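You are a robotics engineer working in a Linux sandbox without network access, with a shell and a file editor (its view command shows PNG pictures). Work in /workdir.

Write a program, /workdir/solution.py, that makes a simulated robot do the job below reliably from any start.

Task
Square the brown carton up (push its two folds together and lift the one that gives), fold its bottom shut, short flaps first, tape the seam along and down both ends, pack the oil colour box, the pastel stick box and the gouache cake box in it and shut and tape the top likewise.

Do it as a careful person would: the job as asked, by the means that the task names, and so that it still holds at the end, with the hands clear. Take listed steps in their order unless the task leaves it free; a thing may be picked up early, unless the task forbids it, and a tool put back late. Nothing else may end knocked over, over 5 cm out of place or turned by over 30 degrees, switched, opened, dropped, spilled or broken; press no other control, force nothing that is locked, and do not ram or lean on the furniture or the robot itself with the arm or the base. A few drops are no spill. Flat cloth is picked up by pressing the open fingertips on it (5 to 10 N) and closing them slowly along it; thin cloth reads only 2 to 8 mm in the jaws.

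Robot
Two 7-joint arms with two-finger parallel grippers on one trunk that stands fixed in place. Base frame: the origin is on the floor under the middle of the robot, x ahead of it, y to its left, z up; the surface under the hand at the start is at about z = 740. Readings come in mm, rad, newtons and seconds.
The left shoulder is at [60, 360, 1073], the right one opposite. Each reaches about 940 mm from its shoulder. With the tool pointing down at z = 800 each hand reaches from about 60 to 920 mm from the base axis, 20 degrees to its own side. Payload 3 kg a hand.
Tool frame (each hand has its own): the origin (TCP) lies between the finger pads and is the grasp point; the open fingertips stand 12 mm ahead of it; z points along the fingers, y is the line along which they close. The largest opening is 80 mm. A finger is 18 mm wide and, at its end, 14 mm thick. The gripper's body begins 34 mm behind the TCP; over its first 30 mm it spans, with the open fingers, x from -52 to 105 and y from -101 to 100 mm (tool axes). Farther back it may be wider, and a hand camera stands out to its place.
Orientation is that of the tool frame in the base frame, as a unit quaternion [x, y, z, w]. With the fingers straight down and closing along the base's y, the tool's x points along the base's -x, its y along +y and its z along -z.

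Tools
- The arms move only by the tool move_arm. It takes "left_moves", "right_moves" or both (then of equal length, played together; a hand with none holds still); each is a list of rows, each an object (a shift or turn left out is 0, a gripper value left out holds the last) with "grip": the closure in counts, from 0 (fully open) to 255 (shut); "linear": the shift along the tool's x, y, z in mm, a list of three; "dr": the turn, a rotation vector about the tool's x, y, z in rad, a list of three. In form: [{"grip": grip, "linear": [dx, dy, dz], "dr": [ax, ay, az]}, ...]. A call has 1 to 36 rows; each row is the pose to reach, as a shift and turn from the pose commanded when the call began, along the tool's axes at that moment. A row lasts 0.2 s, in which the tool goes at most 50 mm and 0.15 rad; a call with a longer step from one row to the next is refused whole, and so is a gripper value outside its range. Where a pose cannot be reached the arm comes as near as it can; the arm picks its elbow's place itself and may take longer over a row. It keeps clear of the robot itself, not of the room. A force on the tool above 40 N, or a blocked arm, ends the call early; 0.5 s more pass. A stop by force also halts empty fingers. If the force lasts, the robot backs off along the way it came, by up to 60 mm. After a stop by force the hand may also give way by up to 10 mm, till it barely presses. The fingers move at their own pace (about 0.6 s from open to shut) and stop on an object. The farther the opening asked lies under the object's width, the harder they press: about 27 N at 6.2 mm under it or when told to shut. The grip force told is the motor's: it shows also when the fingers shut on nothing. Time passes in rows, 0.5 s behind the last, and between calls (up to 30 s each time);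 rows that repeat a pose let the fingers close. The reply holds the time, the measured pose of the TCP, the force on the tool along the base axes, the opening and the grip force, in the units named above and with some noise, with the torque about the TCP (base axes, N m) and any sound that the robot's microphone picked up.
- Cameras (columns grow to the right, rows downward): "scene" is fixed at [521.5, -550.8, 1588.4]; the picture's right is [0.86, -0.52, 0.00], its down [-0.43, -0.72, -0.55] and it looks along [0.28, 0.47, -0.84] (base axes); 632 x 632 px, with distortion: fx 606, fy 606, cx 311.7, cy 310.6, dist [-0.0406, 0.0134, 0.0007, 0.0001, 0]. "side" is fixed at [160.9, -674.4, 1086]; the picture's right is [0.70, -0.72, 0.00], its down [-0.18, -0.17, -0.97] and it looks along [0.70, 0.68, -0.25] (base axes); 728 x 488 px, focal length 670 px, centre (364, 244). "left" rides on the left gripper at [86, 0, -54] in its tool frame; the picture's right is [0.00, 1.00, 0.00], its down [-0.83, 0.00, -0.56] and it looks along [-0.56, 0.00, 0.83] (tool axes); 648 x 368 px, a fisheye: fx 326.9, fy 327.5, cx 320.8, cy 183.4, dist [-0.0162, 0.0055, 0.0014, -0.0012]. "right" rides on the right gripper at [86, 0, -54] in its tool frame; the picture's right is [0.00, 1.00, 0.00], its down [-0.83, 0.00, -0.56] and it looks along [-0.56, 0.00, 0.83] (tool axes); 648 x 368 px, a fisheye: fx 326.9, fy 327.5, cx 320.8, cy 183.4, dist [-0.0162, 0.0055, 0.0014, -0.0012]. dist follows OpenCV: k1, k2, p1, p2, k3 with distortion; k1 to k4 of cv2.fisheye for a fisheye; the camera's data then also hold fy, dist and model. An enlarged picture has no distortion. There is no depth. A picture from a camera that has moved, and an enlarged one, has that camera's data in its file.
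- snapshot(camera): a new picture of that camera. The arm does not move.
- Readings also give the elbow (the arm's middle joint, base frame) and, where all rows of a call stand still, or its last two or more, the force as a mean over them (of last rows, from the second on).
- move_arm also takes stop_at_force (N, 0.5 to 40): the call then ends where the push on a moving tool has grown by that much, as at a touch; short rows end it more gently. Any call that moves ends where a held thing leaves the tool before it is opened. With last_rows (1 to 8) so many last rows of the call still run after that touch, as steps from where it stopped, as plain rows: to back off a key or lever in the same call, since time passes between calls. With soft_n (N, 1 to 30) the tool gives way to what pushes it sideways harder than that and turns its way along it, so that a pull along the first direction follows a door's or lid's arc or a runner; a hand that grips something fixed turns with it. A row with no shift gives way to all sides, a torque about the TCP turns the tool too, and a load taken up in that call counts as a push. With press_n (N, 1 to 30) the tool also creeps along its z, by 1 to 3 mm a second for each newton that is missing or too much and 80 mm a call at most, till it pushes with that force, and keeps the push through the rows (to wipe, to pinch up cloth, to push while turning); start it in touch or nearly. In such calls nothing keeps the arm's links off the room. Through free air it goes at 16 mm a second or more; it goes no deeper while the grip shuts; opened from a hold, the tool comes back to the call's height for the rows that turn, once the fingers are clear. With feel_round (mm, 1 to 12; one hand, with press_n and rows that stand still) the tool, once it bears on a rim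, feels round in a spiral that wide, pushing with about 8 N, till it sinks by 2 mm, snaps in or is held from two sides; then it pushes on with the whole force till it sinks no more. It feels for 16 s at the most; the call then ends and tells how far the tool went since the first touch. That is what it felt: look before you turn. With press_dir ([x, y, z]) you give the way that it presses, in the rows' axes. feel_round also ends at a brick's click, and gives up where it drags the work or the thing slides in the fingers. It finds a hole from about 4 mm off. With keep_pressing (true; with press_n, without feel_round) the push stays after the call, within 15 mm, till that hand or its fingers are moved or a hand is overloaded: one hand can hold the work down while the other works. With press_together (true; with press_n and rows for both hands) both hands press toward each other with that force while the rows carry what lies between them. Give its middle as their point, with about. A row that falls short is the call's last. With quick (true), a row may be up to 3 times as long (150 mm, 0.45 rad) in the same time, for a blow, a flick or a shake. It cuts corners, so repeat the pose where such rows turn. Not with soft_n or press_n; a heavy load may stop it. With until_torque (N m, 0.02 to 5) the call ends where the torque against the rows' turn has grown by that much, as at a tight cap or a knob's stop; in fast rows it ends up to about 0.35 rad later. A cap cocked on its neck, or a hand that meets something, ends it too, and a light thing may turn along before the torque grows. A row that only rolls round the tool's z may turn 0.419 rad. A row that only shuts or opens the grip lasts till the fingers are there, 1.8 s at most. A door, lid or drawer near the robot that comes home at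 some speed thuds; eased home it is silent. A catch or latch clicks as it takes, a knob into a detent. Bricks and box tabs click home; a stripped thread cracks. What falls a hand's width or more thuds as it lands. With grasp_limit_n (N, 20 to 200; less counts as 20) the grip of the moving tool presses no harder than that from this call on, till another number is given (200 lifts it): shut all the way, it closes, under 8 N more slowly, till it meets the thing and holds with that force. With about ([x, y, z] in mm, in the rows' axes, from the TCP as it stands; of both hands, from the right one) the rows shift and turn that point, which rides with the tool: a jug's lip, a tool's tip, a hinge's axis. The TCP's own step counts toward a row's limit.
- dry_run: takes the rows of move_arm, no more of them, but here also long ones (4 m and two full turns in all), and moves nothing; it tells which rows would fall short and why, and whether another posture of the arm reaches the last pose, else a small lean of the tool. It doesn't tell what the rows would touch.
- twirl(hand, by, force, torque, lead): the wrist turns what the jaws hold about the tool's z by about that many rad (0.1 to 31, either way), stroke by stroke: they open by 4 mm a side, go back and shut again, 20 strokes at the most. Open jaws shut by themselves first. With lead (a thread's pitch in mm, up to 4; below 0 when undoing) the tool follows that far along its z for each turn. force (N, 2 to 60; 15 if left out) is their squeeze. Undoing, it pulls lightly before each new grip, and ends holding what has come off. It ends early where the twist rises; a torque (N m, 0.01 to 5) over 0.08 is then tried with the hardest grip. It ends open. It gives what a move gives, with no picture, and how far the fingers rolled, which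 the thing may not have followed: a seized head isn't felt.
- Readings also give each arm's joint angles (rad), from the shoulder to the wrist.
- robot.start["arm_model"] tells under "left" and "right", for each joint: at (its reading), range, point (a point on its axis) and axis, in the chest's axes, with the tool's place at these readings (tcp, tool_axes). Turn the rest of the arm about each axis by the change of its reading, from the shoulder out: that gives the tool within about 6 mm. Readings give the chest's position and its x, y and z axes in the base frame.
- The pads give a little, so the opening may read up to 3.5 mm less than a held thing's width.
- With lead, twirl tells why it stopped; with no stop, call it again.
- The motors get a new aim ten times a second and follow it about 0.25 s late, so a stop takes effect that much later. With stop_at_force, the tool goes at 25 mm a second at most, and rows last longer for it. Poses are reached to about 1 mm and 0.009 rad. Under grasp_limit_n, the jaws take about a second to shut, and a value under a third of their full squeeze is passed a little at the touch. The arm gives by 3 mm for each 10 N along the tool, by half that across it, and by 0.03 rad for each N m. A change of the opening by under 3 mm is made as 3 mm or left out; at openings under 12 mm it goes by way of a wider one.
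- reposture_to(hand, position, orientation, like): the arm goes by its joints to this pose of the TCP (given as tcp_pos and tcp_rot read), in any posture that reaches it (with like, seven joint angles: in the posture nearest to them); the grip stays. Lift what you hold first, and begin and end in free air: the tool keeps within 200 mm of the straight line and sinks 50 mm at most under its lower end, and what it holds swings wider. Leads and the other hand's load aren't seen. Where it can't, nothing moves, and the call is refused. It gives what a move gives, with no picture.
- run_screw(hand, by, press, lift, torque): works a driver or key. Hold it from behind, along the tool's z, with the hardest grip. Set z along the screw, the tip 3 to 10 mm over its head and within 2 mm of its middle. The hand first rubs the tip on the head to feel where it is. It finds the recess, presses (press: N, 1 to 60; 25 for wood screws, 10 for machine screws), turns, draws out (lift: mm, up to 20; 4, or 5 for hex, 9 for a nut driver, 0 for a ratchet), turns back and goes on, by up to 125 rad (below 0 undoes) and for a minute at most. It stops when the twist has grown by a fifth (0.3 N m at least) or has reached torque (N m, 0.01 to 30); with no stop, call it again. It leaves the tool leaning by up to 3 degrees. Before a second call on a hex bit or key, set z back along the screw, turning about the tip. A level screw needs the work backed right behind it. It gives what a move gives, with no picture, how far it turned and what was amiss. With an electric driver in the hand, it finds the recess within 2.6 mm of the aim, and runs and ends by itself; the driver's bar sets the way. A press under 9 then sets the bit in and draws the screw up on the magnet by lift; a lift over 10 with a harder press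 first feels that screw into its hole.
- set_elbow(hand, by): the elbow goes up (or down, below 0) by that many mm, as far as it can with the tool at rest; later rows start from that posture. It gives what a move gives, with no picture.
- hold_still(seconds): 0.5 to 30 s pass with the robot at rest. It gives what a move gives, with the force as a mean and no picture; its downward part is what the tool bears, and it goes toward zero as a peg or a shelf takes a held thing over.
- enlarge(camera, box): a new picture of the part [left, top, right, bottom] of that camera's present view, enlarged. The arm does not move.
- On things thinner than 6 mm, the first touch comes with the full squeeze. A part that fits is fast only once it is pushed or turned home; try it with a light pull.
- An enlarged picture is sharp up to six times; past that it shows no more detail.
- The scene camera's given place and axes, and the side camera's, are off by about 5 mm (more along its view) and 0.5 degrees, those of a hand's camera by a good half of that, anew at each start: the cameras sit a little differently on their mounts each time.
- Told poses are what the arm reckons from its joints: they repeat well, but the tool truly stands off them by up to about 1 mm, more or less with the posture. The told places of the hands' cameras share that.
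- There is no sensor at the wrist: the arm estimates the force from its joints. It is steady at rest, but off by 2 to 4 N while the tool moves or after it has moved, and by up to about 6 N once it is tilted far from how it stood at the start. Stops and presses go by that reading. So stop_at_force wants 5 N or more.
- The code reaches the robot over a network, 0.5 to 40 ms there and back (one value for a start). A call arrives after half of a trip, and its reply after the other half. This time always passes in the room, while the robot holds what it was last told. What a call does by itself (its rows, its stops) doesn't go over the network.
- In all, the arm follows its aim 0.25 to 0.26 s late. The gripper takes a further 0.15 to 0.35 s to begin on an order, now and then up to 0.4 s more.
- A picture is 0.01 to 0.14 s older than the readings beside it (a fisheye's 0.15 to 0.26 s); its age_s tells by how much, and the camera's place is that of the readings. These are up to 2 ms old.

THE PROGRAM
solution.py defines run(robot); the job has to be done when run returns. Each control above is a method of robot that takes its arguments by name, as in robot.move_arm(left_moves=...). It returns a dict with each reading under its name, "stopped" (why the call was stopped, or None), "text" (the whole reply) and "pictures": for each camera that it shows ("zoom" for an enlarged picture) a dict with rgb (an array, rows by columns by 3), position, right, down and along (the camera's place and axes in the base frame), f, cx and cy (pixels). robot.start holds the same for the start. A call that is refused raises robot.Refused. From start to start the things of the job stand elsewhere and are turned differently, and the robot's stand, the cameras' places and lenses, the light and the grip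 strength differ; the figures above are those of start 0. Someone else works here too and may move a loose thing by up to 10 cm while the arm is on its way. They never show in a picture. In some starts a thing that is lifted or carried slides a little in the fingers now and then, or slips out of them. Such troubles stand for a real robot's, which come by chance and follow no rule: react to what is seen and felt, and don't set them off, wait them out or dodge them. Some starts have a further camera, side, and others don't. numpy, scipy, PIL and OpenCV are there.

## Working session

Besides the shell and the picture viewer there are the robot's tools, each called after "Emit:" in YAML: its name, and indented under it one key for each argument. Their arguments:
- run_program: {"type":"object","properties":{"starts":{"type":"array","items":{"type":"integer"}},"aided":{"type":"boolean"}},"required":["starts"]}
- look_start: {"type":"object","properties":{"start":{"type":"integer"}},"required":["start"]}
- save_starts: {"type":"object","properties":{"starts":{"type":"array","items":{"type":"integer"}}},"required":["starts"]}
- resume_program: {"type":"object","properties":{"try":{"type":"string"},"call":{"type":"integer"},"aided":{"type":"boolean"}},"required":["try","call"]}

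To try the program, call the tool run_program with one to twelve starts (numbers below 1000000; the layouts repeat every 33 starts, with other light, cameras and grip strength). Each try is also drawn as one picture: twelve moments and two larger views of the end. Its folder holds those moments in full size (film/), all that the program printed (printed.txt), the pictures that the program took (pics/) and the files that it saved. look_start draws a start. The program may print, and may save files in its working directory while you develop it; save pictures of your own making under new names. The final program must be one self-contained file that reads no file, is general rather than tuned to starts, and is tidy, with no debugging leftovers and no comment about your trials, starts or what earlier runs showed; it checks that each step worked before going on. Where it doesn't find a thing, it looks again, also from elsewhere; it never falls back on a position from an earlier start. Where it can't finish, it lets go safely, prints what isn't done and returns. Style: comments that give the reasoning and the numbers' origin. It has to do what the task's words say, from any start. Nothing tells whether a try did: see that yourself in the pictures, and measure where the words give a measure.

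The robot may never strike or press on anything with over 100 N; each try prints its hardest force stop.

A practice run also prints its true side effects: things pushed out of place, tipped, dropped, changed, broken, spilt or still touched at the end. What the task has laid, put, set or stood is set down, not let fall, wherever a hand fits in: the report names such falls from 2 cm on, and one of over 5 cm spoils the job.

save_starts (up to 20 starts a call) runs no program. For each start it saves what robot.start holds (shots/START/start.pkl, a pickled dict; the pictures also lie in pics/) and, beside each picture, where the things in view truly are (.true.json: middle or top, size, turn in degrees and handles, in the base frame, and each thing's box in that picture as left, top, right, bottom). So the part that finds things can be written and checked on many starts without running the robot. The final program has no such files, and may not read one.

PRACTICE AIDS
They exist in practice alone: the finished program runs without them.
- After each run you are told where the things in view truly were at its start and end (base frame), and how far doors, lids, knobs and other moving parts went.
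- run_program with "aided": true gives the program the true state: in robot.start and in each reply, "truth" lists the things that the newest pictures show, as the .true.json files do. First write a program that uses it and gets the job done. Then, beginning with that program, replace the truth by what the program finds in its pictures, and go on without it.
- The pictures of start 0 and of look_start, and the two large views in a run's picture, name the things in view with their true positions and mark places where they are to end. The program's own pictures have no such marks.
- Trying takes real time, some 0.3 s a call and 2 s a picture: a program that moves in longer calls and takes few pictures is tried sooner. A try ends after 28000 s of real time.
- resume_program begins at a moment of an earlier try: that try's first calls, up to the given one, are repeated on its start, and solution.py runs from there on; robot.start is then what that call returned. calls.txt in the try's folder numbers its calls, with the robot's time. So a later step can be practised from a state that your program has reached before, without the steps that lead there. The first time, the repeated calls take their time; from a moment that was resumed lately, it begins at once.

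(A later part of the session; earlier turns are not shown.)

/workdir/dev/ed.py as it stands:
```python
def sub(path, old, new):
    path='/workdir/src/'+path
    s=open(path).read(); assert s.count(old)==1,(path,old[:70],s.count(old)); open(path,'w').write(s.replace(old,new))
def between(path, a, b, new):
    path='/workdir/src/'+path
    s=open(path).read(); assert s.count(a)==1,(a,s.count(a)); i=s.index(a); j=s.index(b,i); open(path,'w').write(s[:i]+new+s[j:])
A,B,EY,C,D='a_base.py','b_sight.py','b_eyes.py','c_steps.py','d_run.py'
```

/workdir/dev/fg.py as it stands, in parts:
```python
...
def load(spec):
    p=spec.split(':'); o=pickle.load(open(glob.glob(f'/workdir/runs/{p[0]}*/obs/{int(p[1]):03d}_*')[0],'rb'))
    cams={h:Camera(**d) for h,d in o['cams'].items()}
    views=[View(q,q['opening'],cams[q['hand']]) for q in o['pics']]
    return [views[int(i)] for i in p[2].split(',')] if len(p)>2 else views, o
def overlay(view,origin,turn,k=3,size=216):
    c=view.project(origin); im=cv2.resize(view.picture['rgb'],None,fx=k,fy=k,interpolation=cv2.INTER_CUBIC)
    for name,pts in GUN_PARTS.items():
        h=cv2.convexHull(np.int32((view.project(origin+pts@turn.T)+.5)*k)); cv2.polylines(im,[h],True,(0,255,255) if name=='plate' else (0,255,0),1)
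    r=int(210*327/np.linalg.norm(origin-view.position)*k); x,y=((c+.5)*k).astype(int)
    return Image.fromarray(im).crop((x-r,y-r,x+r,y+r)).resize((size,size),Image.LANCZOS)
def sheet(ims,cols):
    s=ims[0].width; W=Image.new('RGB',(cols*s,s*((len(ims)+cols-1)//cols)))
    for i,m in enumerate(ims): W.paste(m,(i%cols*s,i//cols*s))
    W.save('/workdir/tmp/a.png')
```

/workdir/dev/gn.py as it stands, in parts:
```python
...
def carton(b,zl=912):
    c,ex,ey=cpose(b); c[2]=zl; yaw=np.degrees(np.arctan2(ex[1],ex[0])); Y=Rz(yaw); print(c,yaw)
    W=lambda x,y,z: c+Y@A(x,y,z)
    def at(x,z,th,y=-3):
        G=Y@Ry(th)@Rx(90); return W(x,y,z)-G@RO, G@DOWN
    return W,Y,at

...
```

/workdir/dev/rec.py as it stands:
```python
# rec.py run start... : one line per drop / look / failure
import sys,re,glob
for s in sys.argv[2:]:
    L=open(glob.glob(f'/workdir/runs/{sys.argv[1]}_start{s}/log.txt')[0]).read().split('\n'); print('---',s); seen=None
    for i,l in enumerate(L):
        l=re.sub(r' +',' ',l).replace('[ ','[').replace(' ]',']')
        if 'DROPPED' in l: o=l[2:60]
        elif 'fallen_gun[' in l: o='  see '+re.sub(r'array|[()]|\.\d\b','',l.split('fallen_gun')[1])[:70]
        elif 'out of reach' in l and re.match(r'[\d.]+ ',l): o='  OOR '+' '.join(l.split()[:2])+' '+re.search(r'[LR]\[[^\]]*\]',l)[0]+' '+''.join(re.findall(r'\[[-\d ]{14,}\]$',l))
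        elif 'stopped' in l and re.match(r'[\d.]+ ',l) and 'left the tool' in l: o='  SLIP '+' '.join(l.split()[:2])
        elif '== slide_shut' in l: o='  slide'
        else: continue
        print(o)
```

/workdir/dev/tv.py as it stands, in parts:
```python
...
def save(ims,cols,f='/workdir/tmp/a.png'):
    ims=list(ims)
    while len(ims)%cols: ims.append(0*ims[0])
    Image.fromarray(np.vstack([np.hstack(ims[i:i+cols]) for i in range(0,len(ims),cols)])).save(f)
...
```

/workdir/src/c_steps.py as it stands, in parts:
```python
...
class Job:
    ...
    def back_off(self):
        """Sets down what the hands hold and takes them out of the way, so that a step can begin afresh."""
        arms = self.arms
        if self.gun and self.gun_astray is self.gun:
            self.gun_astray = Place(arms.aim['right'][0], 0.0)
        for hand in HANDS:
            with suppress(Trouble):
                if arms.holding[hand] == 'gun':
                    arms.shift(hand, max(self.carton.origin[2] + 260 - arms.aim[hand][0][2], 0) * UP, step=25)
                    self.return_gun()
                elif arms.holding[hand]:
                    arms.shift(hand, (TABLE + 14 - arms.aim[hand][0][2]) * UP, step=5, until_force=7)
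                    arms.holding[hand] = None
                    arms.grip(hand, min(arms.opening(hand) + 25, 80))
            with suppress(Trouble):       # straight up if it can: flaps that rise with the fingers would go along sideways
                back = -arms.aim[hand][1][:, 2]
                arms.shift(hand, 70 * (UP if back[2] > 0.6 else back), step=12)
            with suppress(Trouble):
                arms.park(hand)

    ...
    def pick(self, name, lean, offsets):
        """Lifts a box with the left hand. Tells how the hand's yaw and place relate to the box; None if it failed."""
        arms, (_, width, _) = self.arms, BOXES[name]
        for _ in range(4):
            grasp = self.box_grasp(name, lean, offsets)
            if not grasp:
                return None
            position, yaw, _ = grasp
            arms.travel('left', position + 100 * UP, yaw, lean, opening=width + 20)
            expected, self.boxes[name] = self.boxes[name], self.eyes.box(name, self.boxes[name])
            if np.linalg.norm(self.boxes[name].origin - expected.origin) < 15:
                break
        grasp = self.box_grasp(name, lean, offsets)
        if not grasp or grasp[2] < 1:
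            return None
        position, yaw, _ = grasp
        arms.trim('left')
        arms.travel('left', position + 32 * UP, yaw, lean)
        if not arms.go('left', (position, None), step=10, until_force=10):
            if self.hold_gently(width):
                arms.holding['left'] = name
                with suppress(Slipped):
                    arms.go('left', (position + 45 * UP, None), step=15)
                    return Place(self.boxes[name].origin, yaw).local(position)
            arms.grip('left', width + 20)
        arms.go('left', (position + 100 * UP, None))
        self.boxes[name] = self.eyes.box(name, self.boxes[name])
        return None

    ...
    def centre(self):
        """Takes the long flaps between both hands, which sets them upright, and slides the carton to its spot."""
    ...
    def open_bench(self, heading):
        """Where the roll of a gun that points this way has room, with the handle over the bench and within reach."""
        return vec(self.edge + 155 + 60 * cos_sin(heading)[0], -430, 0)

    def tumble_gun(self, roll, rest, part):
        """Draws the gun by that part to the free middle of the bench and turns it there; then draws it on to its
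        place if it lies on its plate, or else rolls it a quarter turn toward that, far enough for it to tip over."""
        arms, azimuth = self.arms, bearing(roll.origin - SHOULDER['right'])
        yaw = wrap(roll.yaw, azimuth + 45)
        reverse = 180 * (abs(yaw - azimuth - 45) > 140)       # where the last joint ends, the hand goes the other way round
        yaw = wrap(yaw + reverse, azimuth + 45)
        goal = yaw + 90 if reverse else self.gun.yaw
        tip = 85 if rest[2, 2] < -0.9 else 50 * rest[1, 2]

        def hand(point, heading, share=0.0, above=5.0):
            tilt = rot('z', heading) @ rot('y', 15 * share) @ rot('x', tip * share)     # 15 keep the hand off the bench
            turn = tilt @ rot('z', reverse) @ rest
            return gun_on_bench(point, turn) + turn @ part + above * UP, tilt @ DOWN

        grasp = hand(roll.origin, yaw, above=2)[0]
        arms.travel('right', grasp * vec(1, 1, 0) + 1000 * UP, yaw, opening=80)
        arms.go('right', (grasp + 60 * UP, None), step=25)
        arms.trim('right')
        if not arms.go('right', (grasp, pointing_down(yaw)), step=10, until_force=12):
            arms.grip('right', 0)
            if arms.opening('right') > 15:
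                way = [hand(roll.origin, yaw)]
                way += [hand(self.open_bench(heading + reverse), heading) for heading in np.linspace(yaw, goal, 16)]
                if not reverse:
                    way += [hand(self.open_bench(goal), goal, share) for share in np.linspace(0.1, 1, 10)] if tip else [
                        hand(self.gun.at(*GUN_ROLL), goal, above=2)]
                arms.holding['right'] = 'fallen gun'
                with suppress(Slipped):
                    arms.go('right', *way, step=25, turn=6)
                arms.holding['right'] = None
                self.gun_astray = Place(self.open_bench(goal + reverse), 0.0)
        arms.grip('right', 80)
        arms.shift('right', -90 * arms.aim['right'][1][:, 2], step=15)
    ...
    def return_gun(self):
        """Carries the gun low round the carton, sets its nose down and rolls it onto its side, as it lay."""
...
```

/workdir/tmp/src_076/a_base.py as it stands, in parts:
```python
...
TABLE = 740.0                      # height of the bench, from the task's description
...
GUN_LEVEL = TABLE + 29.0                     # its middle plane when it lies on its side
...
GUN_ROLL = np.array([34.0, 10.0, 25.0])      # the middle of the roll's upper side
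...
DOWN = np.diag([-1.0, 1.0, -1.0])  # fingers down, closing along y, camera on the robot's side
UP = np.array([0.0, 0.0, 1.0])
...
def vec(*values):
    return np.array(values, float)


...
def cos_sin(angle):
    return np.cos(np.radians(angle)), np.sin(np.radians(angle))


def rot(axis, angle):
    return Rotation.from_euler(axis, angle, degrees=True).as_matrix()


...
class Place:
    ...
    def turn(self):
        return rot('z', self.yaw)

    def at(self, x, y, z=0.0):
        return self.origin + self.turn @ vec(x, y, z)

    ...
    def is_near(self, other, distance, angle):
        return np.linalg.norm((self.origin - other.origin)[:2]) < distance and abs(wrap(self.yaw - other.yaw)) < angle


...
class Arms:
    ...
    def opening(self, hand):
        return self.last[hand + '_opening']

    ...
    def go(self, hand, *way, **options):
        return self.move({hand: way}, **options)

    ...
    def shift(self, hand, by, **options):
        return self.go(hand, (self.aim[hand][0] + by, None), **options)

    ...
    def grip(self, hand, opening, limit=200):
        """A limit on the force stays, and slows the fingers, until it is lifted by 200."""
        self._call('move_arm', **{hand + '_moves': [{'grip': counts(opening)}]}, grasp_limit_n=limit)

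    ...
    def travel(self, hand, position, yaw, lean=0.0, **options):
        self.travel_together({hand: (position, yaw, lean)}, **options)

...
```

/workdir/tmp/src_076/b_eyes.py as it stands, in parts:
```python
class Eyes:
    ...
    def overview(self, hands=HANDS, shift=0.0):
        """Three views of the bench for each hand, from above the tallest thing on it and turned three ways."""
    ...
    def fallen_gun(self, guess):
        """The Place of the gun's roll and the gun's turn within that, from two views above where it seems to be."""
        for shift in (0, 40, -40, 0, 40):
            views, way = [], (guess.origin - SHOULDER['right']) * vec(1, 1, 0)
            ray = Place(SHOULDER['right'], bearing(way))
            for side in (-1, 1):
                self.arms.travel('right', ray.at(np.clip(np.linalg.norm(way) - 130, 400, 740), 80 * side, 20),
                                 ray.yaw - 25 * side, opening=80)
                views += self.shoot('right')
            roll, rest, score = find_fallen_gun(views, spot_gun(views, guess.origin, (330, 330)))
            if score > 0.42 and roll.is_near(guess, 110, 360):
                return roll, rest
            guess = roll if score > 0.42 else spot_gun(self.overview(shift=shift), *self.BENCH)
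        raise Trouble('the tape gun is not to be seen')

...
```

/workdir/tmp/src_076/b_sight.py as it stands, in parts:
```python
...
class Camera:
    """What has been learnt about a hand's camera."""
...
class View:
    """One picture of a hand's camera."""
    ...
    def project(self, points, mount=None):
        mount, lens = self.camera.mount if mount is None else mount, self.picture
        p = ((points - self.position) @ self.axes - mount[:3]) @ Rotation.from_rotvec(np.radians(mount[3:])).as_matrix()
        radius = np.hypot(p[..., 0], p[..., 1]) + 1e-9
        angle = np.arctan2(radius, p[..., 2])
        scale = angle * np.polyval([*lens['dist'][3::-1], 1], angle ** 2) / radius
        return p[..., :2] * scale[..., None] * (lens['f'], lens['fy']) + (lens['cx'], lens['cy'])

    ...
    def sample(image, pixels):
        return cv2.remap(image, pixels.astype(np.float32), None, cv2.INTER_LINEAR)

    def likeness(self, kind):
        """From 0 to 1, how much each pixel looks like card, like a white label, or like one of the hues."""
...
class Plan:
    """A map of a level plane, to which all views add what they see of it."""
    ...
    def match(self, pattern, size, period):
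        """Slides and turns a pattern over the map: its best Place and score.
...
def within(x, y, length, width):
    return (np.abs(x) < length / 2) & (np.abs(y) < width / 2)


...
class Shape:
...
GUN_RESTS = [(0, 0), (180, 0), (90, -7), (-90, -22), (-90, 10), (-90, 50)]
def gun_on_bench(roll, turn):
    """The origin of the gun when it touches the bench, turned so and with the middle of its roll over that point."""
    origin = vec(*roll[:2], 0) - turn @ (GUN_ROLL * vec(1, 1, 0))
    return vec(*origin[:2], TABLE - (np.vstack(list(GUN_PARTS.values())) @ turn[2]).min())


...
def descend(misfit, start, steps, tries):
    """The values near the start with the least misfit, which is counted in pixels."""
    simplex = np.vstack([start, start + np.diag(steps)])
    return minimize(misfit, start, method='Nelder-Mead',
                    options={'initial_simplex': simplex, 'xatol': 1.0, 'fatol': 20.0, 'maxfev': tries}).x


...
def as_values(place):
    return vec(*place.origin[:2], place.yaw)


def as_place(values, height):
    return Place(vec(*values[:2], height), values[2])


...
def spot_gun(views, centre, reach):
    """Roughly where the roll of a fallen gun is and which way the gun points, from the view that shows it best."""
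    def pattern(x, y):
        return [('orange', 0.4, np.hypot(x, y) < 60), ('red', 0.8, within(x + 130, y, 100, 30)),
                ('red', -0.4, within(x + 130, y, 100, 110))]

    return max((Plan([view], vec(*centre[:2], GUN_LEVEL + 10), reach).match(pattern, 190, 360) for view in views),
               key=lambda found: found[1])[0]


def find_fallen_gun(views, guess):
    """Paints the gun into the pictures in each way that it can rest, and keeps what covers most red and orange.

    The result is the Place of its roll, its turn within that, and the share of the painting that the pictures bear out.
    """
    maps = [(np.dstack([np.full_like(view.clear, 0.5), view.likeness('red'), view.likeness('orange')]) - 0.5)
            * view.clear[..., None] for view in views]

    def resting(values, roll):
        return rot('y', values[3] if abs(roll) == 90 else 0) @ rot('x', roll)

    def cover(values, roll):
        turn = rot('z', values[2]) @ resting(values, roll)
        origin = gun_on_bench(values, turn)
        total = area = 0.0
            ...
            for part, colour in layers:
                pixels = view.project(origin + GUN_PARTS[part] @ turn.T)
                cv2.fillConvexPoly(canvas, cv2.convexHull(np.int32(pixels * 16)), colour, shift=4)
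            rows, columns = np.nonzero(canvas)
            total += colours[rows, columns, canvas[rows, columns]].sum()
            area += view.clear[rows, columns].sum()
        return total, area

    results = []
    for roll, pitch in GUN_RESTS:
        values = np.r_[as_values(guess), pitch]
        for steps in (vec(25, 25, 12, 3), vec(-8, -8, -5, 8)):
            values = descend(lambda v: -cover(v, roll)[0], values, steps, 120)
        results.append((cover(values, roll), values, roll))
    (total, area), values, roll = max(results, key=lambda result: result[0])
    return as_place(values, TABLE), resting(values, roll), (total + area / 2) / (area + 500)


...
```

```bash
cd /workdir; python3 dev/rec.py 081 253 302 304 301 | cut -c1-110 | grep -v "OOR.*back_off" | awk '!/see/ || !s[$0]++' | head -90
```

```text
--- 253
 DROPPED at [652. -105.3 1117.9] pitch 64.35071630304265
  see [40] failed ERR 
--- 302
 DROPPED at [659. -105.4 1116.8] pitch 64.04796198551088
  see [4] [890, -287, -57], [0., 0., -1.] ERR [3 -3 3]
  slide
  see [2] [892, -281, -60], [0., 0., -1.] ERR [3 -2 3]
  see [2] [699, -393, -69], [0., 0., -1.] ERR [3 -1 4]
  see [2] [601, -465, 33], [0, -0, 0.] ERR [0 2 0]
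  OOR 528.7 tumble_gun:1483 R[763.9 -480.4 857.7] 
  see [2] [633, -445, -8], [0., 0., 1.] ERR [2 -0 -0]
  see [2] [687, -449, 8], [0., 0., 1.] ERR [3 0 0]
  slide
 DROPPED at [557.3 -244.9 899.7] pitch 35.11839650679713
  see [4] [673, -308, 10], [0, 1. , 0.] ERR [3 0 -0]
  see [2] [652, -411, 14], [0., 0., 1.] ERR [2 1 0]
  see [2] [687, -448, 8], [0., 0., 1.] ERR [2 0. 0]
 DROPPED at [606.5 -132. 1104.8] pitch 52.63439996870067
  see [18] [818. , -148, -108], [0., 0., 1.] ERR [0 -3. 0]
  slide
  see [2] [817, -148, -108], [0., 0., 1.] ERR [-0 -2 0]
  see [2] [660, -338, -109], [0., 0., 1.] ERR [-1. -1. 0]
  see [2] [664, -431. , -18], [0., 0., 1.] ERR [2 -0 0]
  see [2] [687, -447, 8], [0., 0., 1.] ERR [3 1 0]
  slide
 DROPPED at [669. -423.5 855.8] pitch 22.12363840830888
  see [2] [732, -394. , -30], [0., 0., 1.] ERR [3 -1 0]
  see [2] [687, -448, 8], [0., 0., 1.] ERR [3 0 0]
 DROPPED at [567.3 -211.4 964.] pitch 38.197719116688255
  see [10] failed ERR 
  see [10] [1586, -522, -14], [0, 0, 0.] ERR [677 12 35]
  OOR 1335.5 fetch_gun:1515 R[825.7 -400. 1097.7] 
  OOR 1343.1 fetch_gun:1515 R[834.6 -425.5 1093.7] 
  see [8] [1463, -957, -35], [0, 1. , 0.] ERR [639 -184 31]
  OOR 1405.3 fetch_gun:1515 R[781.5 -618.4 1087.] 
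  OOR 1412.3 fetch_gun:1515 R[813.2 -576.3 1081.7] 
--- 304
 DROPPED at [675.4 -559.2 862.7] pitch 25.593727073066336
  see [2] [753, -537. , -43.], [0., 0., 1.] ERR [2 -1 -0.]
  see [4] [684, -590, 5], [0., 0., 1.] ERR [3 1 -0]
 DROPPED at [616.4 -138.9 1104.] pitch 51.3973569168012
  see [2] [711, -148, 177], [0, -0, 0.] ERR [-4 1 -0]
  slide
  see [2] [712, -150, -180], [0, -0, 0.] ERR [-3 1 -358]
  OOR 601.2 tumble_gun:1483 R[763.7 -487.5 854.9] 
  see [4] [673, -424, 12], [0., 0., 1.] ERR [2 2 -0]
  see [4] [682. , -592. , 5], [0., 0., 1.] ERR [3. 0 -0]
  slide
 DROPPED at [636.1 -448.3 887.] pitch 30.066959385636167
  see [2] [698, -411, -44], [0., 0., 1.] ERR [2 -1 -0]
  see [4] [683, -592, 5], [0., 0., 1.] ERR [3 1 0]
 DROPPED at [566.7 -243.3 900.2] pitch 35.01385166367683
  see [4] [690, -281. , 19], [0, 1. , 0.] ERR [2 1 0]
  see [2] [660, -405, 8], [0., 0., 1.] ERR [2 0 -0]
  see [4] [683. , -591, 5.], [0., 0., 1.] ERR [3. 1 -0.]
 DROPPED at [579.8 -193.4 1006.1] pitch 40.41675786372573
  see [10] [728, -222, -178], [0, -0, 0.] ERR [-3 1 0]
  slide
  see [2] [728, -223, -178.], [0, -0, 0.] ERR [-4 0 1.]
  OOR 1162.3 tumble_gun:1483 R[761.4 -488.7 852.7] 
  SLIP 1172.0 back_off:973
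  see [4] [695, -427. , -19], [0, -0, 0.] ERR [1 1 0]
  OOR 1226.3 tumble_gun:1483 R[762.1 -487.9 852.3] 
  SLIP 1236.5 back_off:973
  see [4] [725. , -258. , 9], [0., 0., -1.] ERR [3 3. 0]
  see [2] [593., -463., 33.], [0, -0, 0.] ERR [-0 2 0.]
  OOR 1328.5 tumble_gun:1483 R[761.9 -489.2 852.5] 
--- 301
 DROPPED at [713.5 -184.8 999.6] pitch 71.49825009725092
  see [4] [642, -279, 170.], [0., 0., -1.] ERR [-2 4 0.]
  see [2] [651, -464, 30], [0, -0, 0.] ERR [-0 4 -0]
  OOR 455.4 tumble_gun:1483 R[806.8 -463.5 884.2] 
  see [2] [711, -442, -2], [0., 0., 1.] ERR [2 1 0]
  see [4] [734, -594, 5], [0., 0., 1.] ERR [2 3 0]
 DROPPED at [576. -248.9 900.2] pitch 35.19969259596105
  see [2] [657, -210, -36], [0., 0., 1.] ERR [1 -0 0]
  slide
  see [2] [658, -210, -36], [0., 0., 1.] ERR [1 -0 0]
  see [4] [732, -595, 5], [0., 0., 1.] ERR [2 2 -0]
  slide
 DROPPED at [768.7 -158.7 1037.3] pitch 84.95329727904972
  see [2] [715, -152, 165], [0, -1. , 0.] ERR [-3 3 1]
  slide
  see [2] [713, -153, 165], [0, -1. , 0.] ERR [-5 2 1]
  OOR 837.0 tumble_gun:1483 R[817.4 -451.4 873.9] 
  SLIP 843.9 back_off:966
  see [4] [703, -410, 22], [0., 0., 1.] ERR [1. 2 -0]
  see [4] [735, -593, 5], [0., 0., 1.] ERR [2 2 -0]
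  slide
```

```bash
cd /workdir; n=$(grep -n "DROPPED" runs/081_start302/log.txt | tail -1 | cut -d: -f1); sed -n "$((n-3)),$((n+16))p" runs/081_start302/log.txt | sed 's/  */ /g; s/\[ /[/g; s/ C\[.* t [0-9na -]*/ /; s/__*/_/g' | cut -c1-170; python3 -c "
from PIL import Image
import glob
f=sorted(glob.glob('runs/081_start302/film/*'));print([x[-22:] for x in f][-4:])
g=sorted(glob.glob('runs/081_start253/film/*'))
a=Image.open(f[-1]).convert('RGB');b=Image.open(g[-1]).convert('RGB')
w=600;im=Image.new('RGB',(2*w,int(w*a.height/a.width)))
im.paste(a.resize((w,im.height)),(0,0));im.paste(b.resize((w,im.height)),(w,0));im.save('tmp/a.png')"
```

```text
1185.8 tape:1622 R[557.7 -242.4 900.8]F[-1.4 -3.2 -5.8]o21.8g24m47 TW-1,[_1.9_0.1_-2.9]
1187.0 tape:1631 R[567.2 -211.2 964.2]F[-0.4 -1.7 -3.3]o45.2g1m45 TW-5,[-44.3_-35.8_-32.2]
1189.0 tape:1631 L[524.5 -10.1 928.1]F[1.5 -1.1 12.4]o44.5g0m32 R[567.3 -211.4 964. ]F[-0.8 -1.4 -2.7]o45.2g0m45 
 # DROPPED at [567.3 -211.4 964. ] pitch 38.197719116688255
 # slipped own drop
1190.7 back_off:971 L[524. -8.6 992.2]F[0.5 -0.6 -1.5]o45.6g0m46 
1191.4 back_off:973 L[524.2 -8.7 999.8]F[1.1 -1.1 -1.8]o45.6g0m46 
1193.9 back_off:973 L[502.8 379. 1100.9]F[-0.1 -1.4 -0.4]o79.6g0m41 
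1195.6 back_off:971 R[559.2 -281.3 963.8]F[-0.6 -1.4 -2.4]o45.6g1m46 
1196.4 back_off:973 R[559.7 -281.8 999.4]F[-0.1 -2.4 -5.5]o45.2g1m45 
1201.7 back_off:973 R[499.9 -381.3 1098.4]F[-0.9 -0.2 -5.4]o80.0g0m41 
1203.3 back_off:973 R[499.9 -379.8 1098.2]F[-3.9 -0.9 -5.1]o80.0g0m41 
 # == back_off at t=1203.3
1206.3 hover:875 L[578.7 126.2 1167.4]F[-0.1 -2.5 -1.2]o79.6g0m73 R[545.2 -151.7 1170. ]F[-2.4 -1.4 -6.5]o80.0g0m65 
1207.4 shoot:801 L[578.6 126.2 1167.3]F[-0.3 -2.5 -1.2]o79.6g0m73 R[545.1 -151.7 1170. ]F[-2.4 -1.3 -6.3]o80.0g0m65 
 # 55 standing[2] [614.1 -16.5 -5.7 -3.1 83.6 86.9 52. 44.9] ERR [0.1 -0. 0.3 -0.9 -5.1 -1.8 -0.9 -8. ]
1210.3 fetch_gun:1495 L[578.6 126.2 1167.3]F[-0.3 -2.5 -1.1]o79.6g0m73 
1212.8 fetch_gun:1495 L[502.6 380.8 1101.5]F[-0.2 -1.4 -0.4]o79.6g0m41 
1213.5 fetch_gun:1495 R[545.1 -151.8 1170. ]F[-1.7 -0.3 -6.3]o80.0g0m65 
1215.3 fetch_gun:1495 R[499.7 -380.3 1100.7]F[-1.8 0.3 -5.6]o80.0g0m40 
['rt302/film/08_815s.png', 't302/film/09_1011s.png', 't302/film/10_1183s.png', 't302/film/11_1412s.png']
```

View /workdir/tmp/a.png

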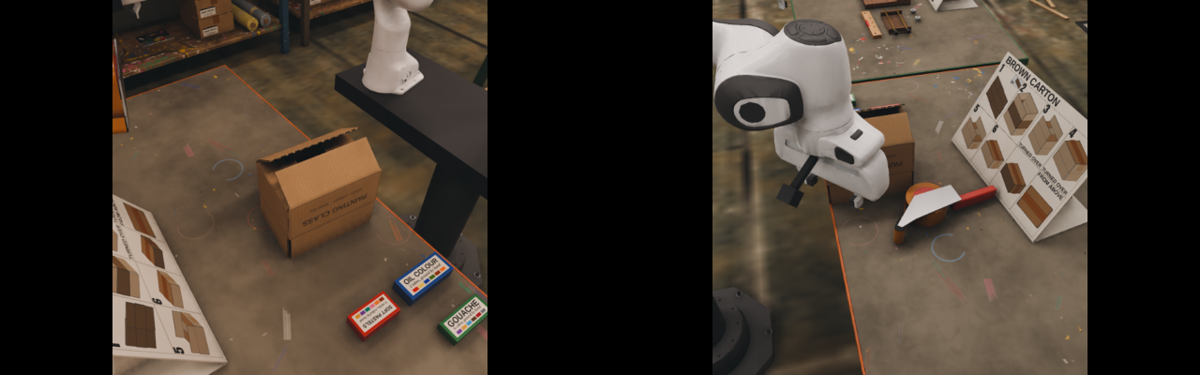

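```bash
cd /workdir; cat dev/fg.py; ls runs/081_start253/obs | tail -8; n=$(grep -n "DROPPED" runs/081_start253/log.txt | tail -1 | cut -d: -f1); sed -n "$n,\$p" runs/081_start253/log.txt | grep "fallen_gun:" | head -10 | sed 's/  */ /g; s/\[ /[/g; s/F\[.*//' | tr '\n' ';'
```

```text
exec(open('/workdir/src/a_base.py').read()); exec(open('/workdir/src/b_sight.py').read())
import pickle,glob,sys,time
from PIL import Image
np.set_printoptions(precision=1,suppress=True,linewidth=200)
def load(spec):
    p=spec.split(':'); o=pickle.load(open(glob.glob(f'/workdir/runs/{p[0]}*/obs/{int(p[1]):03d}_*')[0],'rb'))
    cams={h:Camera(**d) for h,d in o['cams'].items()}
    views=[View(q,q['opening'],cams[q['hand']]) for q in o['pics']]
    return [views[int(i)] for i in p[2].split(',')] if len(p)>2 else views, o
def overlay(view,origin,turn,k=3,size=216):
    c=view.project(origin); im=cv2.resize(view.picture['rgb'],None,fx=k,fy=k,interpolation=cv2.INTER_CUBIC)
    for name,pts in GUN_PARTS.items():
        h=cv2.convexHull(np.int32((view.project(origin+pts@turn.T)+.5)*k)); cv2.polylines(im,[h],True,(0,255,255) if name=='plate' else (0,255,0),1)
    r=int(210*327/np.linalg.norm(origin-view.position)*k); x,y=((c+.5)*k).astype(int)
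    return Image.fromarray(im).crop((x-r,y-r,x+r,y+r)).resize((size,size),Image.LANCZOS)
def sheet(ims,cols):
    s=ims[0].width; W=Image.new('RGB',(cols*s,s*((len(ims)+cols-1)//cols)))
    for i,m in enumerate(ims): W.paste(m,(i%cols*s,i//cols*s))
    W.save('/workdir/tmp/a.png')
019_standing.pkl
020_gun.pkl
021_standing.pkl
022_fallen_gun.pkl
023_standing.pkl
024_fallen_gun.pkl
025_standing.pkl
026_fallen_gun.pkl
365.2 fallen_gun:856 R[564. -231. 1093.9];368.6 fallen_gun:856 R[500.5 -83.4 1094.2];402.1 fallen_gun:856 R[635.3 -287.7 1093.9];405.6 fallen_gun:856 R[594. -133.2 1094.1];441.6 fallen_gun:856 R[640.1 -284.4 1093.1];444.9 fallen_gun:856 R[597. -130.8 1093.6];480.9 fallen_gun:856 R[636.5 -286.9 1092.3];484.3 fallen_gun:856 R[595.5 -133. 1091.9];519.1 fallen_gun:856 R[636.4 -287.4 1092.4];522.5 fallen_gun:856 R[595. -133.1 1091.7];
```

```bash
cd /workdir; cat > tmp/t1.py <<'E'
exec(open('/workdir/dev/fg.py').read())
views,o=load('081_start253:22'); print(o['truth'].get('red tape gun'))
v=views[8:10]
g=spot_gun(v,vec(750,-180,0),(330,330)); print(g)
roll,rest,score=find_fallen_gun(v,g); print(roll,rest[2],score)
t=roll.turn@rest
sheet([overlay(x,gun_on_bench(roll.origin,t),t,size=400) for x in v],2)
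E
python3 tmp/t1.py
```

```text
{'name': 'red tape gun', 'centre': [775.0, -164.0, 767.0], 'size': [307.0, 125.0, 58.0], 'yaw': -168.0, 'tilt': 176, 'foot_top_z': [727.0, 808.0], 'handles': [[870.0, -161.0, 761.0]]}
Place(origin=array([ 741., -168.,  779.]), yaw=np.float64(-175.0))
Place(origin=array([1312.9,  841. ,  740. ]), yaw=np.float64(-163.41556579689495)) [-0.6 -0.8  0. ] 0.0
```

View /workdir/tmp/a.png

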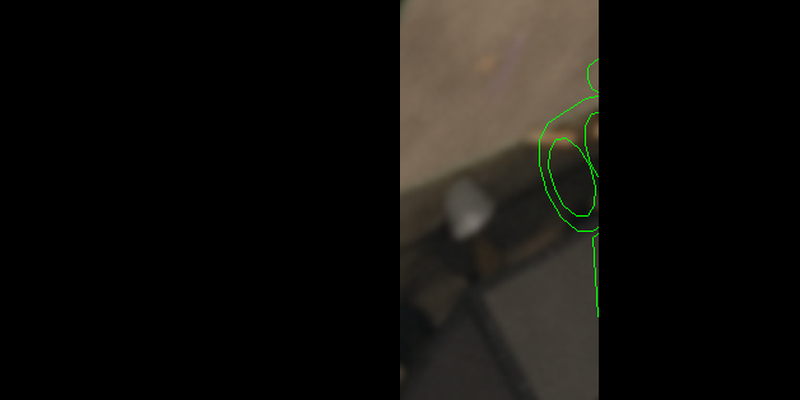

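```bash
cd /workdir; cat > tmp/t1.py <<'E'
exec(open('/workdir/dev/fg.py').read())
views,o=load('081_start253:22')
v=views[8:10]; rows=[]
for x in v:
    m=np.dstack([x.likeness('red'),x.likeness('orange'),0*x.clear])*255
    c=x.project(vec(775,-164,767)).astype(int); sl=(slice(max(c[1]-130,0),max(c[1]-130,0)+240),slice(c[0]-130,c[0]+130))
    rows+=[x.picture['rgb'][sl],m.astype(np.uint8)[sl]]
    p=x.project(np.array([[vec(870,-161,779),vec(741,-168,790)+(0,45,0)]])); print(x.sample(x.colour,p)-x.camera.cast, x.sample(x.light,p), x.camera.cast)
Image.fromarray(np.hstack(rows)).save('tmp/a.png')
E
python3 tmp/t1.py
```

```text
[[[1.  0.2]
  [0.4 0.2]]] [[4.4 4.7]] [ 0. -0.]
[[[1.3 0.4]
  [0.6 1.5]]] [[4.1 4. ]] [ 0. -0.]
```

View /workdir/tmp/a.png

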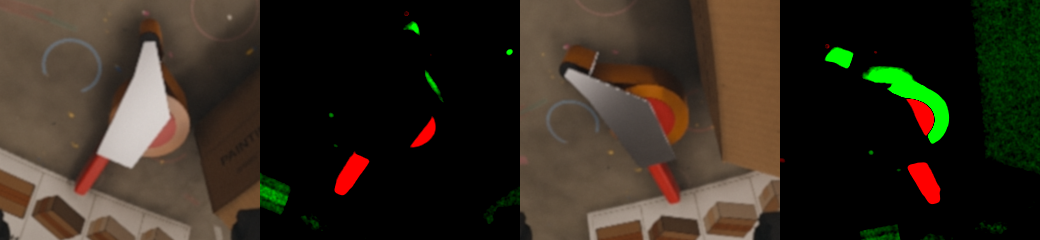

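```bash
cd /workdir; cat > dev/tfg.py <<'E'
# offline test of find_fallen_gun on saved views: python3 dev/tfg.py
exec(open('/workdir/dev/fg.py').read())
import multiprocessing as mp, os
cv2.setNumThreads(1)
def one(f):
    o=pickle.load(open(f,'rb')); g=o['truth'].get('red tape gun')
    if not g or g['centre'][2]>850: return None
    cams={h:Camera(**d) for h,d in o['cams'].items()}
    views=[View(q,q['opening'],cams[q['hand']]) for q in (o['pics'][-2:] if len(o['pics'])<40 else o['pics'][8:10])]
    c=vec(*g['centre']); roll,rest,score=find_fallen_gun(views,spot_gun(views,c+(30,20,0),(330,330)))
    t=roll.turn@rest; org=gun_on_bench(roll.origin,t)
    e=np.linalg.norm(org-c); eh=np.linalg.norm(org+t@vec(-92,-17.5,0)-g['handles'][0]); tilt=np.degrees(np.arccos(t[2,2]))
    return f[5:17]+f[-19:-15],round(score,2),int(e),int(eh),int(tilt),g['tilt']
fs=sorted(glob.glob('runs/081_*/obs/*fallen_gun.pkl'))+sorted(glob.glob('runs/074_*/obs/*fallen_gun.pkl'))+sorted(glob.glob('runs/076_start25[25]/obs/*fallen_gun.pkl'))[:5]
with mp.Pool(os.cpu_count()) as p: R=[r for r in p.map(one,fs) if r]
print(len(R),'score pct',np.percentile([r[1] for r in R],[0,5,25,50,100]).round(2).tolist(),'err',np.percentile([max(r[2:4]) for r in R],[50,90,100]))
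for r in R:
    if r[1]<0.5 or max(r[2:4])>12 or abs(r[4]-r[5])>15: print(r)
E
nproc; time python3 dev/tfg.py
python3 - <<'E'
exec(open('/workdir/dev/ed.py').read())
sub(B,"""    maps = [(np.dstack([np.full_like(view.clear, 0.5), view.likeness('red'), view.likeness('orange')]) - 0.5)
""","""    even = 0.3        # the share from which painting pays: glare may take the colour from half of the gun
    maps = [(np.dstack([np.full_like(view.clear, even), view.likeness('red'), view.likeness('orange')]) - even)
""")
sub(B,"(total + area / 2) / (area + 500)","(total + even * area) / (area + 500)")
E
time python3 dev/tfg.py
```

```text
2/workdir/dev/tfg.py:12: RuntimeWarning: invalid value encountered in arccos
  e=np.linalg.norm(org-c); eh=np.linalg.norm(org+t@vec(-92,-17.5,0)-g['handles'][0]); tilt=np.degrees(np.arccos(t[2,2]))
multiprocessing.pool.RemoteTraceback: 
"""
Traceback (most recent call last):
  File "/workdir/dev/tfg.py", line 13, in one
    return f[5:17]+f[-19:-15],round(score,2),int(e),int(eh),int(tilt),g['tilt']
                                                            ~~~^^^^^^
ValueError: cannot convert float NaN to integer
"""

The above exception was the direct cause of the following exception:

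Traceback (most recent call last):
  File "/workdir/dev/tfg.py", line 15, in <module>
    with mp.Pool(os.cpu_count()) as p: R=[r for r in p.map(one,fs) if r]
                                                     ~~~~~^^^^^^^^
ValueError: cannot convert float NaN to integer

real	3m50.497s
user	7m28.368s
sys	0m1.624s
/workdir/dev/tfg.py:12: RuntimeWarning: invalid value encountered in arccos
  e=np.linalg.norm(org-c); eh=np.linalg.norm(org+t@vec(-92,-17.5,0)-g['handles'][0]); tilt=np.degrees(np.arccos(t[2,2]))
/workdir/dev/tfg.py:12: RuntimeWarning: invalid value encountered in arccos
  e=np.linalg.norm(org-c); eh=np.linalg.norm(org+t@vec(-92,-17.5,0)-g['handles'][0]); tilt=np.degrees(np.arccos(t[2,2]))
multiprocessing.pool.RemoteTraceback: 
"""
Traceback (most recent call last):
  File "/workdir/dev/tfg.py", line 13, in one
    return f[5:17]+f[-19:-15],round(score,2),int(e),int(eh),int(tilt),g['tilt']
                                                            ~~~^^^^^^
ValueError: cannot convert float NaN to integer
"""

The above exception was the direct cause of the following exception:

Traceback (most recent call last):
  File "/workdir/dev/tfg.py", line 15, in <module>
    with mp.Pool(os.cpu_count()) as p: R=[r for r in p.map(one,fs) if r]
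                                                     ~~~~~^^^^^^^^
ValueError: cannot convert float NaN to integer

real	3m47.967s
user	7m12.193s
sys	0m1.588s
```

```bash
cd /workdir; sed -i 's/np.arccos(t\[2,2\])/np.arccos(np.clip(t[2,2],-1,1))/' dev/tfg.py; time python3 dev/tfg.py 2>&1 | tail -20
```

```text
151 score pct [0.0, 0.51, 0.64, 0.67, 0.79] err [  4.   7. 785.]
('081_start253/022', np.float32(0.46), 2, 4, 180, 176)
('081_start253/024', np.float32(0.46), 2, 4, 180, 176)
('081_start253/026', np.float32(0.46), 2, 4, 180, 176)
('081_start302/041', np.float32(0.0), 785, 650, 89, 0)
('081_start304/058', np.float32(0.54), 198, 10, 180, 176)
('074_start107/044', np.float32(0.3), 165, 155, 89, 90)
('074_start107/046', np.float32(0.28), 157, 152, 89, 90)
('074_start107/048', np.float32(0.3), 166, 156, 89, 90)
real	4m32.788s
user	8m46.415s
sys	0m3.935s
```

```bash
cd /workdir; python3 - <<'E'
exec(open('/workdir/dev/ed.py').read())
sub(C,"""            with suppress(Trouble):
                if arms.holding[hand] == 'gun':
                    arms.shift(hand, max(self.carton.origin[2] + 260 - arms.aim[hand][0][2], 0) * UP, step=25)
                    self.return_gun()
                elif arms.holding[hand]:
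                    arms.shift(hand, (TABLE + 14 - arms.aim[hand][0][2]) * UP, step=5, until_force=7)
                    arms.holding[hand] = None
                    arms.grip(hand, min(arms.opening(hand) + 25, 80))
""","""            if arms.holding[hand] == 'gun':
                with suppress(Trouble):
                    arms.shift(hand, max(self.carton.origin[2] + 260 - arms.aim[hand][0][2], 0) * UP, step=25)
                    self.return_gun()
            if arms.holding[hand]:
                with suppress(Trouble):
                    arms.shift(hand, (TABLE + 14 - arms.aim[hand][0][2]) * UP, step=5, until_force=7)
                arms.holding[hand] = None
                arms.grip(hand, min(arms.opening(hand) + 25, 80))
""")
sub(C,"""        tip = 85 if rest[2, 2] < -0.9 else 50 * rest[1, 2]

        def hand(point, heading, share=0.0, above=5.0):
            tilt = rot('z', heading) @ rot('y', 15 * share) @ rot('x', tip * share)     # 15 keep the hand off the bench
            turn = tilt @ rot('z', reverse) @ rest
            return gun_on_bench(point, turn) + turn @ part + above * UP, tilt @ DOWN
""","""        tip = 85 if rest[2, 2] < -0.9 else 50 * rest[1, 2]
        ahead = max((rest @ (part - GUN_ROLL))[0], 0)
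        pitch = 0 if ahead > 30 else 15       # this keeps the hand off the bench; at the nose it would take it out of reach

        def hand(point, heading, share=0.0, above=5.0):
            tilt = rot('z', heading) @ rot('y', pitch * share) @ rot('x', tip * share)
            turn = tilt @ rot('z', reverse) @ rest
            return gun_on_bench(point, turn) + turn @ part + above * UP, tilt @ DOWN

        def in_the_open(heading, share=0.0):
            nearer = vec(ahead * max(cos_sin(heading + reverse)[0], 0), 0, 0)
            return hand(self.open_bench(heading + reverse) - nearer, heading, share)
""")
sub(C,"""                way = [hand(roll.origin, yaw)]
                way += [hand(self.open_bench(heading + reverse), heading) for heading in np.linspace(yaw, goal, 16)]
""","""                way = [hand(roll.origin, yaw), *map(in_the_open, np.linspace(yaw, goal, 16))]
""")
sub(C,"hand(self.open_bench(goal), goal, share)","in_the_open(goal, share)")
sub(C,"""                with suppress(Slipped):
                    arms.go('right', *way, step=25, turn=6)""","""                with suppress(Slipped, OutOfReach):       # it is just above the bench, and may be let go anywhere
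                    arms.go('right', *way, step=25, turn=6)""")
sub(EY,"""                self.arms.travel('right', ray.at(np.clip(np.linalg.norm(way) - 130, 400, 740), 80 * side, 20),
""","""                self.arms.travel('right', ray.at(np.clip(np.linalg.norm(way) - 130 + shift, 400, 740), 80 * side + shift, 20),
""")
E
grep -n "def tumble_gun" -A48 src/c_steps.py | sed -n '20,48p'
```

```text
563-            return hand(self.open_bench(heading + reverse) - nearer, heading, share)
564-
565-        grasp = hand(roll.origin, yaw, above=2)[0]
566-        arms.travel('right', grasp * vec(1, 1, 0) + 1000 * UP, yaw, opening=80)
567-        arms.go('right', (grasp + 60 * UP, None), step=25)
568-        arms.trim('right')
569-        if not arms.go('right', (grasp, pointing_down(yaw)), step=10, until_force=12):
570-            arms.grip('right', 0)
571-            if arms.opening('right') > 15:
572-                way = [hand(roll.origin, yaw), *map(in_the_open, np.linspace(yaw, goal, 16))]
573-                if not reverse:
574-                    way += [in_the_open(goal, share) for share in np.linspace(0.1, 1, 10)] if tip else [
575-                        hand(self.gun.at(*GUN_ROLL), goal, above=2)]
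576-                arms.holding['right'] = 'fallen gun'
577-                with suppress(Slipped, OutOfReach):       # it is just above the bench, and may be let go anywhere
578-                    arms.go('right', *way, step=25, turn=6)
579-                arms.holding['right'] = None
580-                self.gun_astray = Place(self.open_bench(goal + reverse), 0.0)
581-        arms.grip('right', 80)
582-        arms.shift('right', -90 * arms.aim['right'][1][:, 2], step=15)
583-
584-    def fetch_gun(self):
585-        """If the gun has fallen, brings it back to its place and onto its plate."""
586-        arms = self.arms
587-        for _ in range(12):
588-            if not self.gun_astray:
589-                return
590-            arms.park(*HANDS)
591-            roll, rest = self.eyes.fallen_gun(self.gun_astray)
```

```bash
cd /workdir; cat > tmp/t1.py <<'E'
exec(open('/workdir/dev/fg.py').read())
rows=[]
for spec in ('081_start302:41','081_start304:58'):
    views,o=load(spec); g=o['truth']['red tape gun']; c=vec(*g['centre']); v=views[-2:]; print(g['centre'],g['yaw'])
    row=[]
    for x in v:
        s=spot_gun([x],c+(30,20,0),(330,330)); r=find_fallen_gun(v,s); print('  spot',as_values(s),'fit',as_values(r[0]),r[1][2],round(r[2],2))
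        m=np.dstack([x.likeness('red'),x.likeness('orange'),0*x.clear])*255
        p=x.project(c).astype(int); sl=(slice(min(max(p[1]-110,0),148),min(max(p[1]-110,0),148)+220),slice(p[0]-125,p[0]+125))
        row+=[x.picture['rgb'][sl],m.astype(np.uint8)[sl]]
    rows.append(np.hstack(row))
Image.fromarray(np.vstack(rows)).save('tmp/a.png')
E
python3 tmp/t1.py
```

```text
[819.0, -110.0, 769.0] -109.0
  spot [870.  93.  70.] fit [ 813.3  691.2 -228.3] [-0.5 -0.8  0. ] 0.0
  spot [801. 210.   0.] fit [655.3 652.  181.7] [0. 0. 1.] 0.0
[686.0, -257.0, 767.0] 9.0
  spot [ 458. -285. -170.] fit [ 452.3 -250.  -169.7] [ 0.  0. -1.] 0.54
  spot [ 725. -249.    0.] fit [ 725.3 -258.1    9.4] [ 0.  0. -1.] 0.55
```

View /workdir/tmp/a.png

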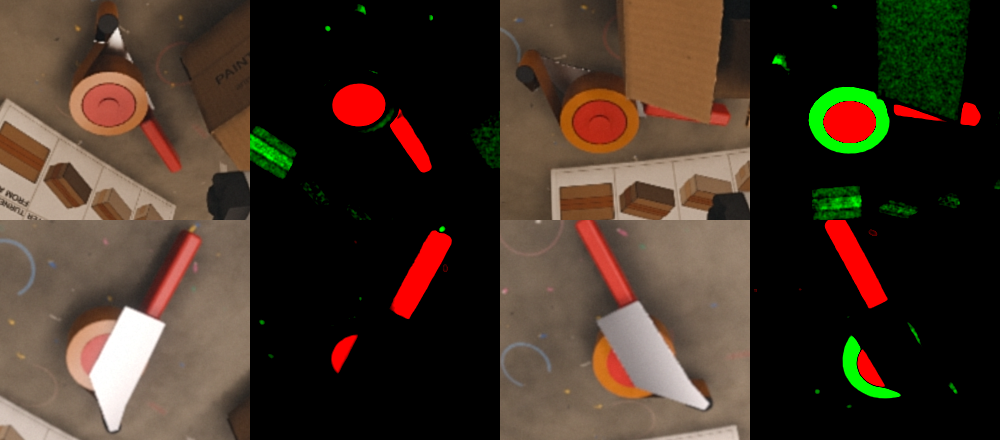

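```bash
cd /workdir; python3 - <<'E'
exec(open('/workdir/dev/ed.py').read())
sub(B,'''    """Roughly where the roll of a fallen gun is and which way the gun points, from the view that shows it best."""
    def pattern(x, y):
        return [('orange', 0.4, np.hypot(x, y) < 60), ('red', 0.8, within(x + 130, y, 100, 30)),
                ('red', -0.4, within(x + 130, y, 100, 110))]

    return max((Plan([view], vec(*centre[:2], GUN_LEVEL + 10), reach).match(pattern, 190, 360) for view in views),
               key=lambda found: found[1])[0]
''','''    """Roughly where the roll of a fallen gun is and which way the gun points, by each view, the plainest first."""
    def pattern(x, y):
        return [('orange', 0.4, np.hypot(x, y) < 60), ('red', 0.3, np.hypot(x, y) < 40),
                ('red', 0.8, within(x + 130, y, 100, 30)), ('red', -0.4, within(x + 130, y, 100, 110))]

    found = [Plan([view], vec(*centre[:2], GUN_LEVEL + 10), reach).match(pattern, 190, 360) for view in views]
    return [place for place, _ in sorted(found, key=lambda result: -result[1])]
''')
sub(B,"def find_fallen_gun(views, guess):","def find_fallen_gun(views, guesses):")
between(B,"""    results = []
    for roll, pitch in GUN_RESTS:""","""    return as_place(values, TABLE), resting""","""    def improve(values, roll, steps):
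        values = descend(lambda v: -cover(v, roll)[0], values, steps, 120)
        return cover(values, roll), values, roll

    rough = [improve(np.r_[as_values(guess), pitch], roll, vec(25, 25, 12, 3)) for guess in guesses for roll, pitch in GUN_RESTS]
    rough.sort(key=lambda result: result[0])
    (total, area), values, roll = max((improve(values, roll, vec(-8, -8, -5, 8)) for _, values, roll in rough[-4:]),
                                      key=lambda result: result[0])
""")
sub(EY,"""            if score > 0.42 and roll.is_near(guess, 110, 360):
                return roll, rest
            guess = roll if score > 0.42 else spot_gun(self.overview(shift=shift), *self.BENCH)
""","""            if score > 0.38 and roll.is_near(guess, 110, 360):
                return roll, rest
            guess = roll if score > 0.38 else spot_gun(self.overview(shift=shift), *self.BENCH)[0]
""")
E
grep -n "def improve" -B3 -A12 src/b_sight.py; timeout 570 python3 dev/tfg.py 2>&1 | tail
```

```text
398-            area += view.clear[rows, columns].sum()
399-        return total, area
400-
401:    def improve(values, roll, steps):
402-        values = descend(lambda v: -cover(v, roll)[0], values, steps, 120)
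403-        return cover(values, roll), values, roll
404-
405-    rough = [improve(np.r_[as_values(guess), pitch], roll, vec(25, 25, 12, 3)) for guess in guesses for roll, pitch in GUN_RESTS]
406-    rough.sort(key=lambda result: result[0])
407-    (total, area), values, roll = max((improve(values, roll, vec(-8, -8, -5, 8)) for _, values, roll in rough[-4:]),
408-                                      key=lambda result: result[0])
409-    return as_place(values, TABLE), resting(values, roll), (total + even * area) / (area + 500)
410-
411-
412-def find_flat(views):
413-    """The flat carton, as the values of sleeve_shape. The slots between its flaps tell which way round it lies."""
151 score pct [0.28, 0.51, 0.64, 0.67, 0.79] err [  4.   7. 166.]
('081_start253/022', np.float32(0.46), 2, 4, 180, 176)
('081_start253/024', np.float32(0.46), 2, 4, 180, 176)
('081_start253/026', np.float32(0.46), 2, 4, 180, 176)
('081_start302/041', np.float32(0.47), 3, 4, 0, 0)
('074_start107/044', np.float32(0.3), 165, 155, 89, 90)
('074_start107/046', np.float32(0.28), 157, 152, 89, 90)
('074_start107/048', np.float32(0.3), 166, 156, 89, 90)
```

```bash
cd /workdir; sed -i 's/^DROPS = .*/DROPS = [27, 31, 35, 39, 44]/' dev/x2.py; dev/m; python3 dev/mock.py 063_start18 | tail -3; dev/m "" dev/x2.py
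```

```text
The carton is packed, shut and taped.

mock ended t 836 calls 453
```

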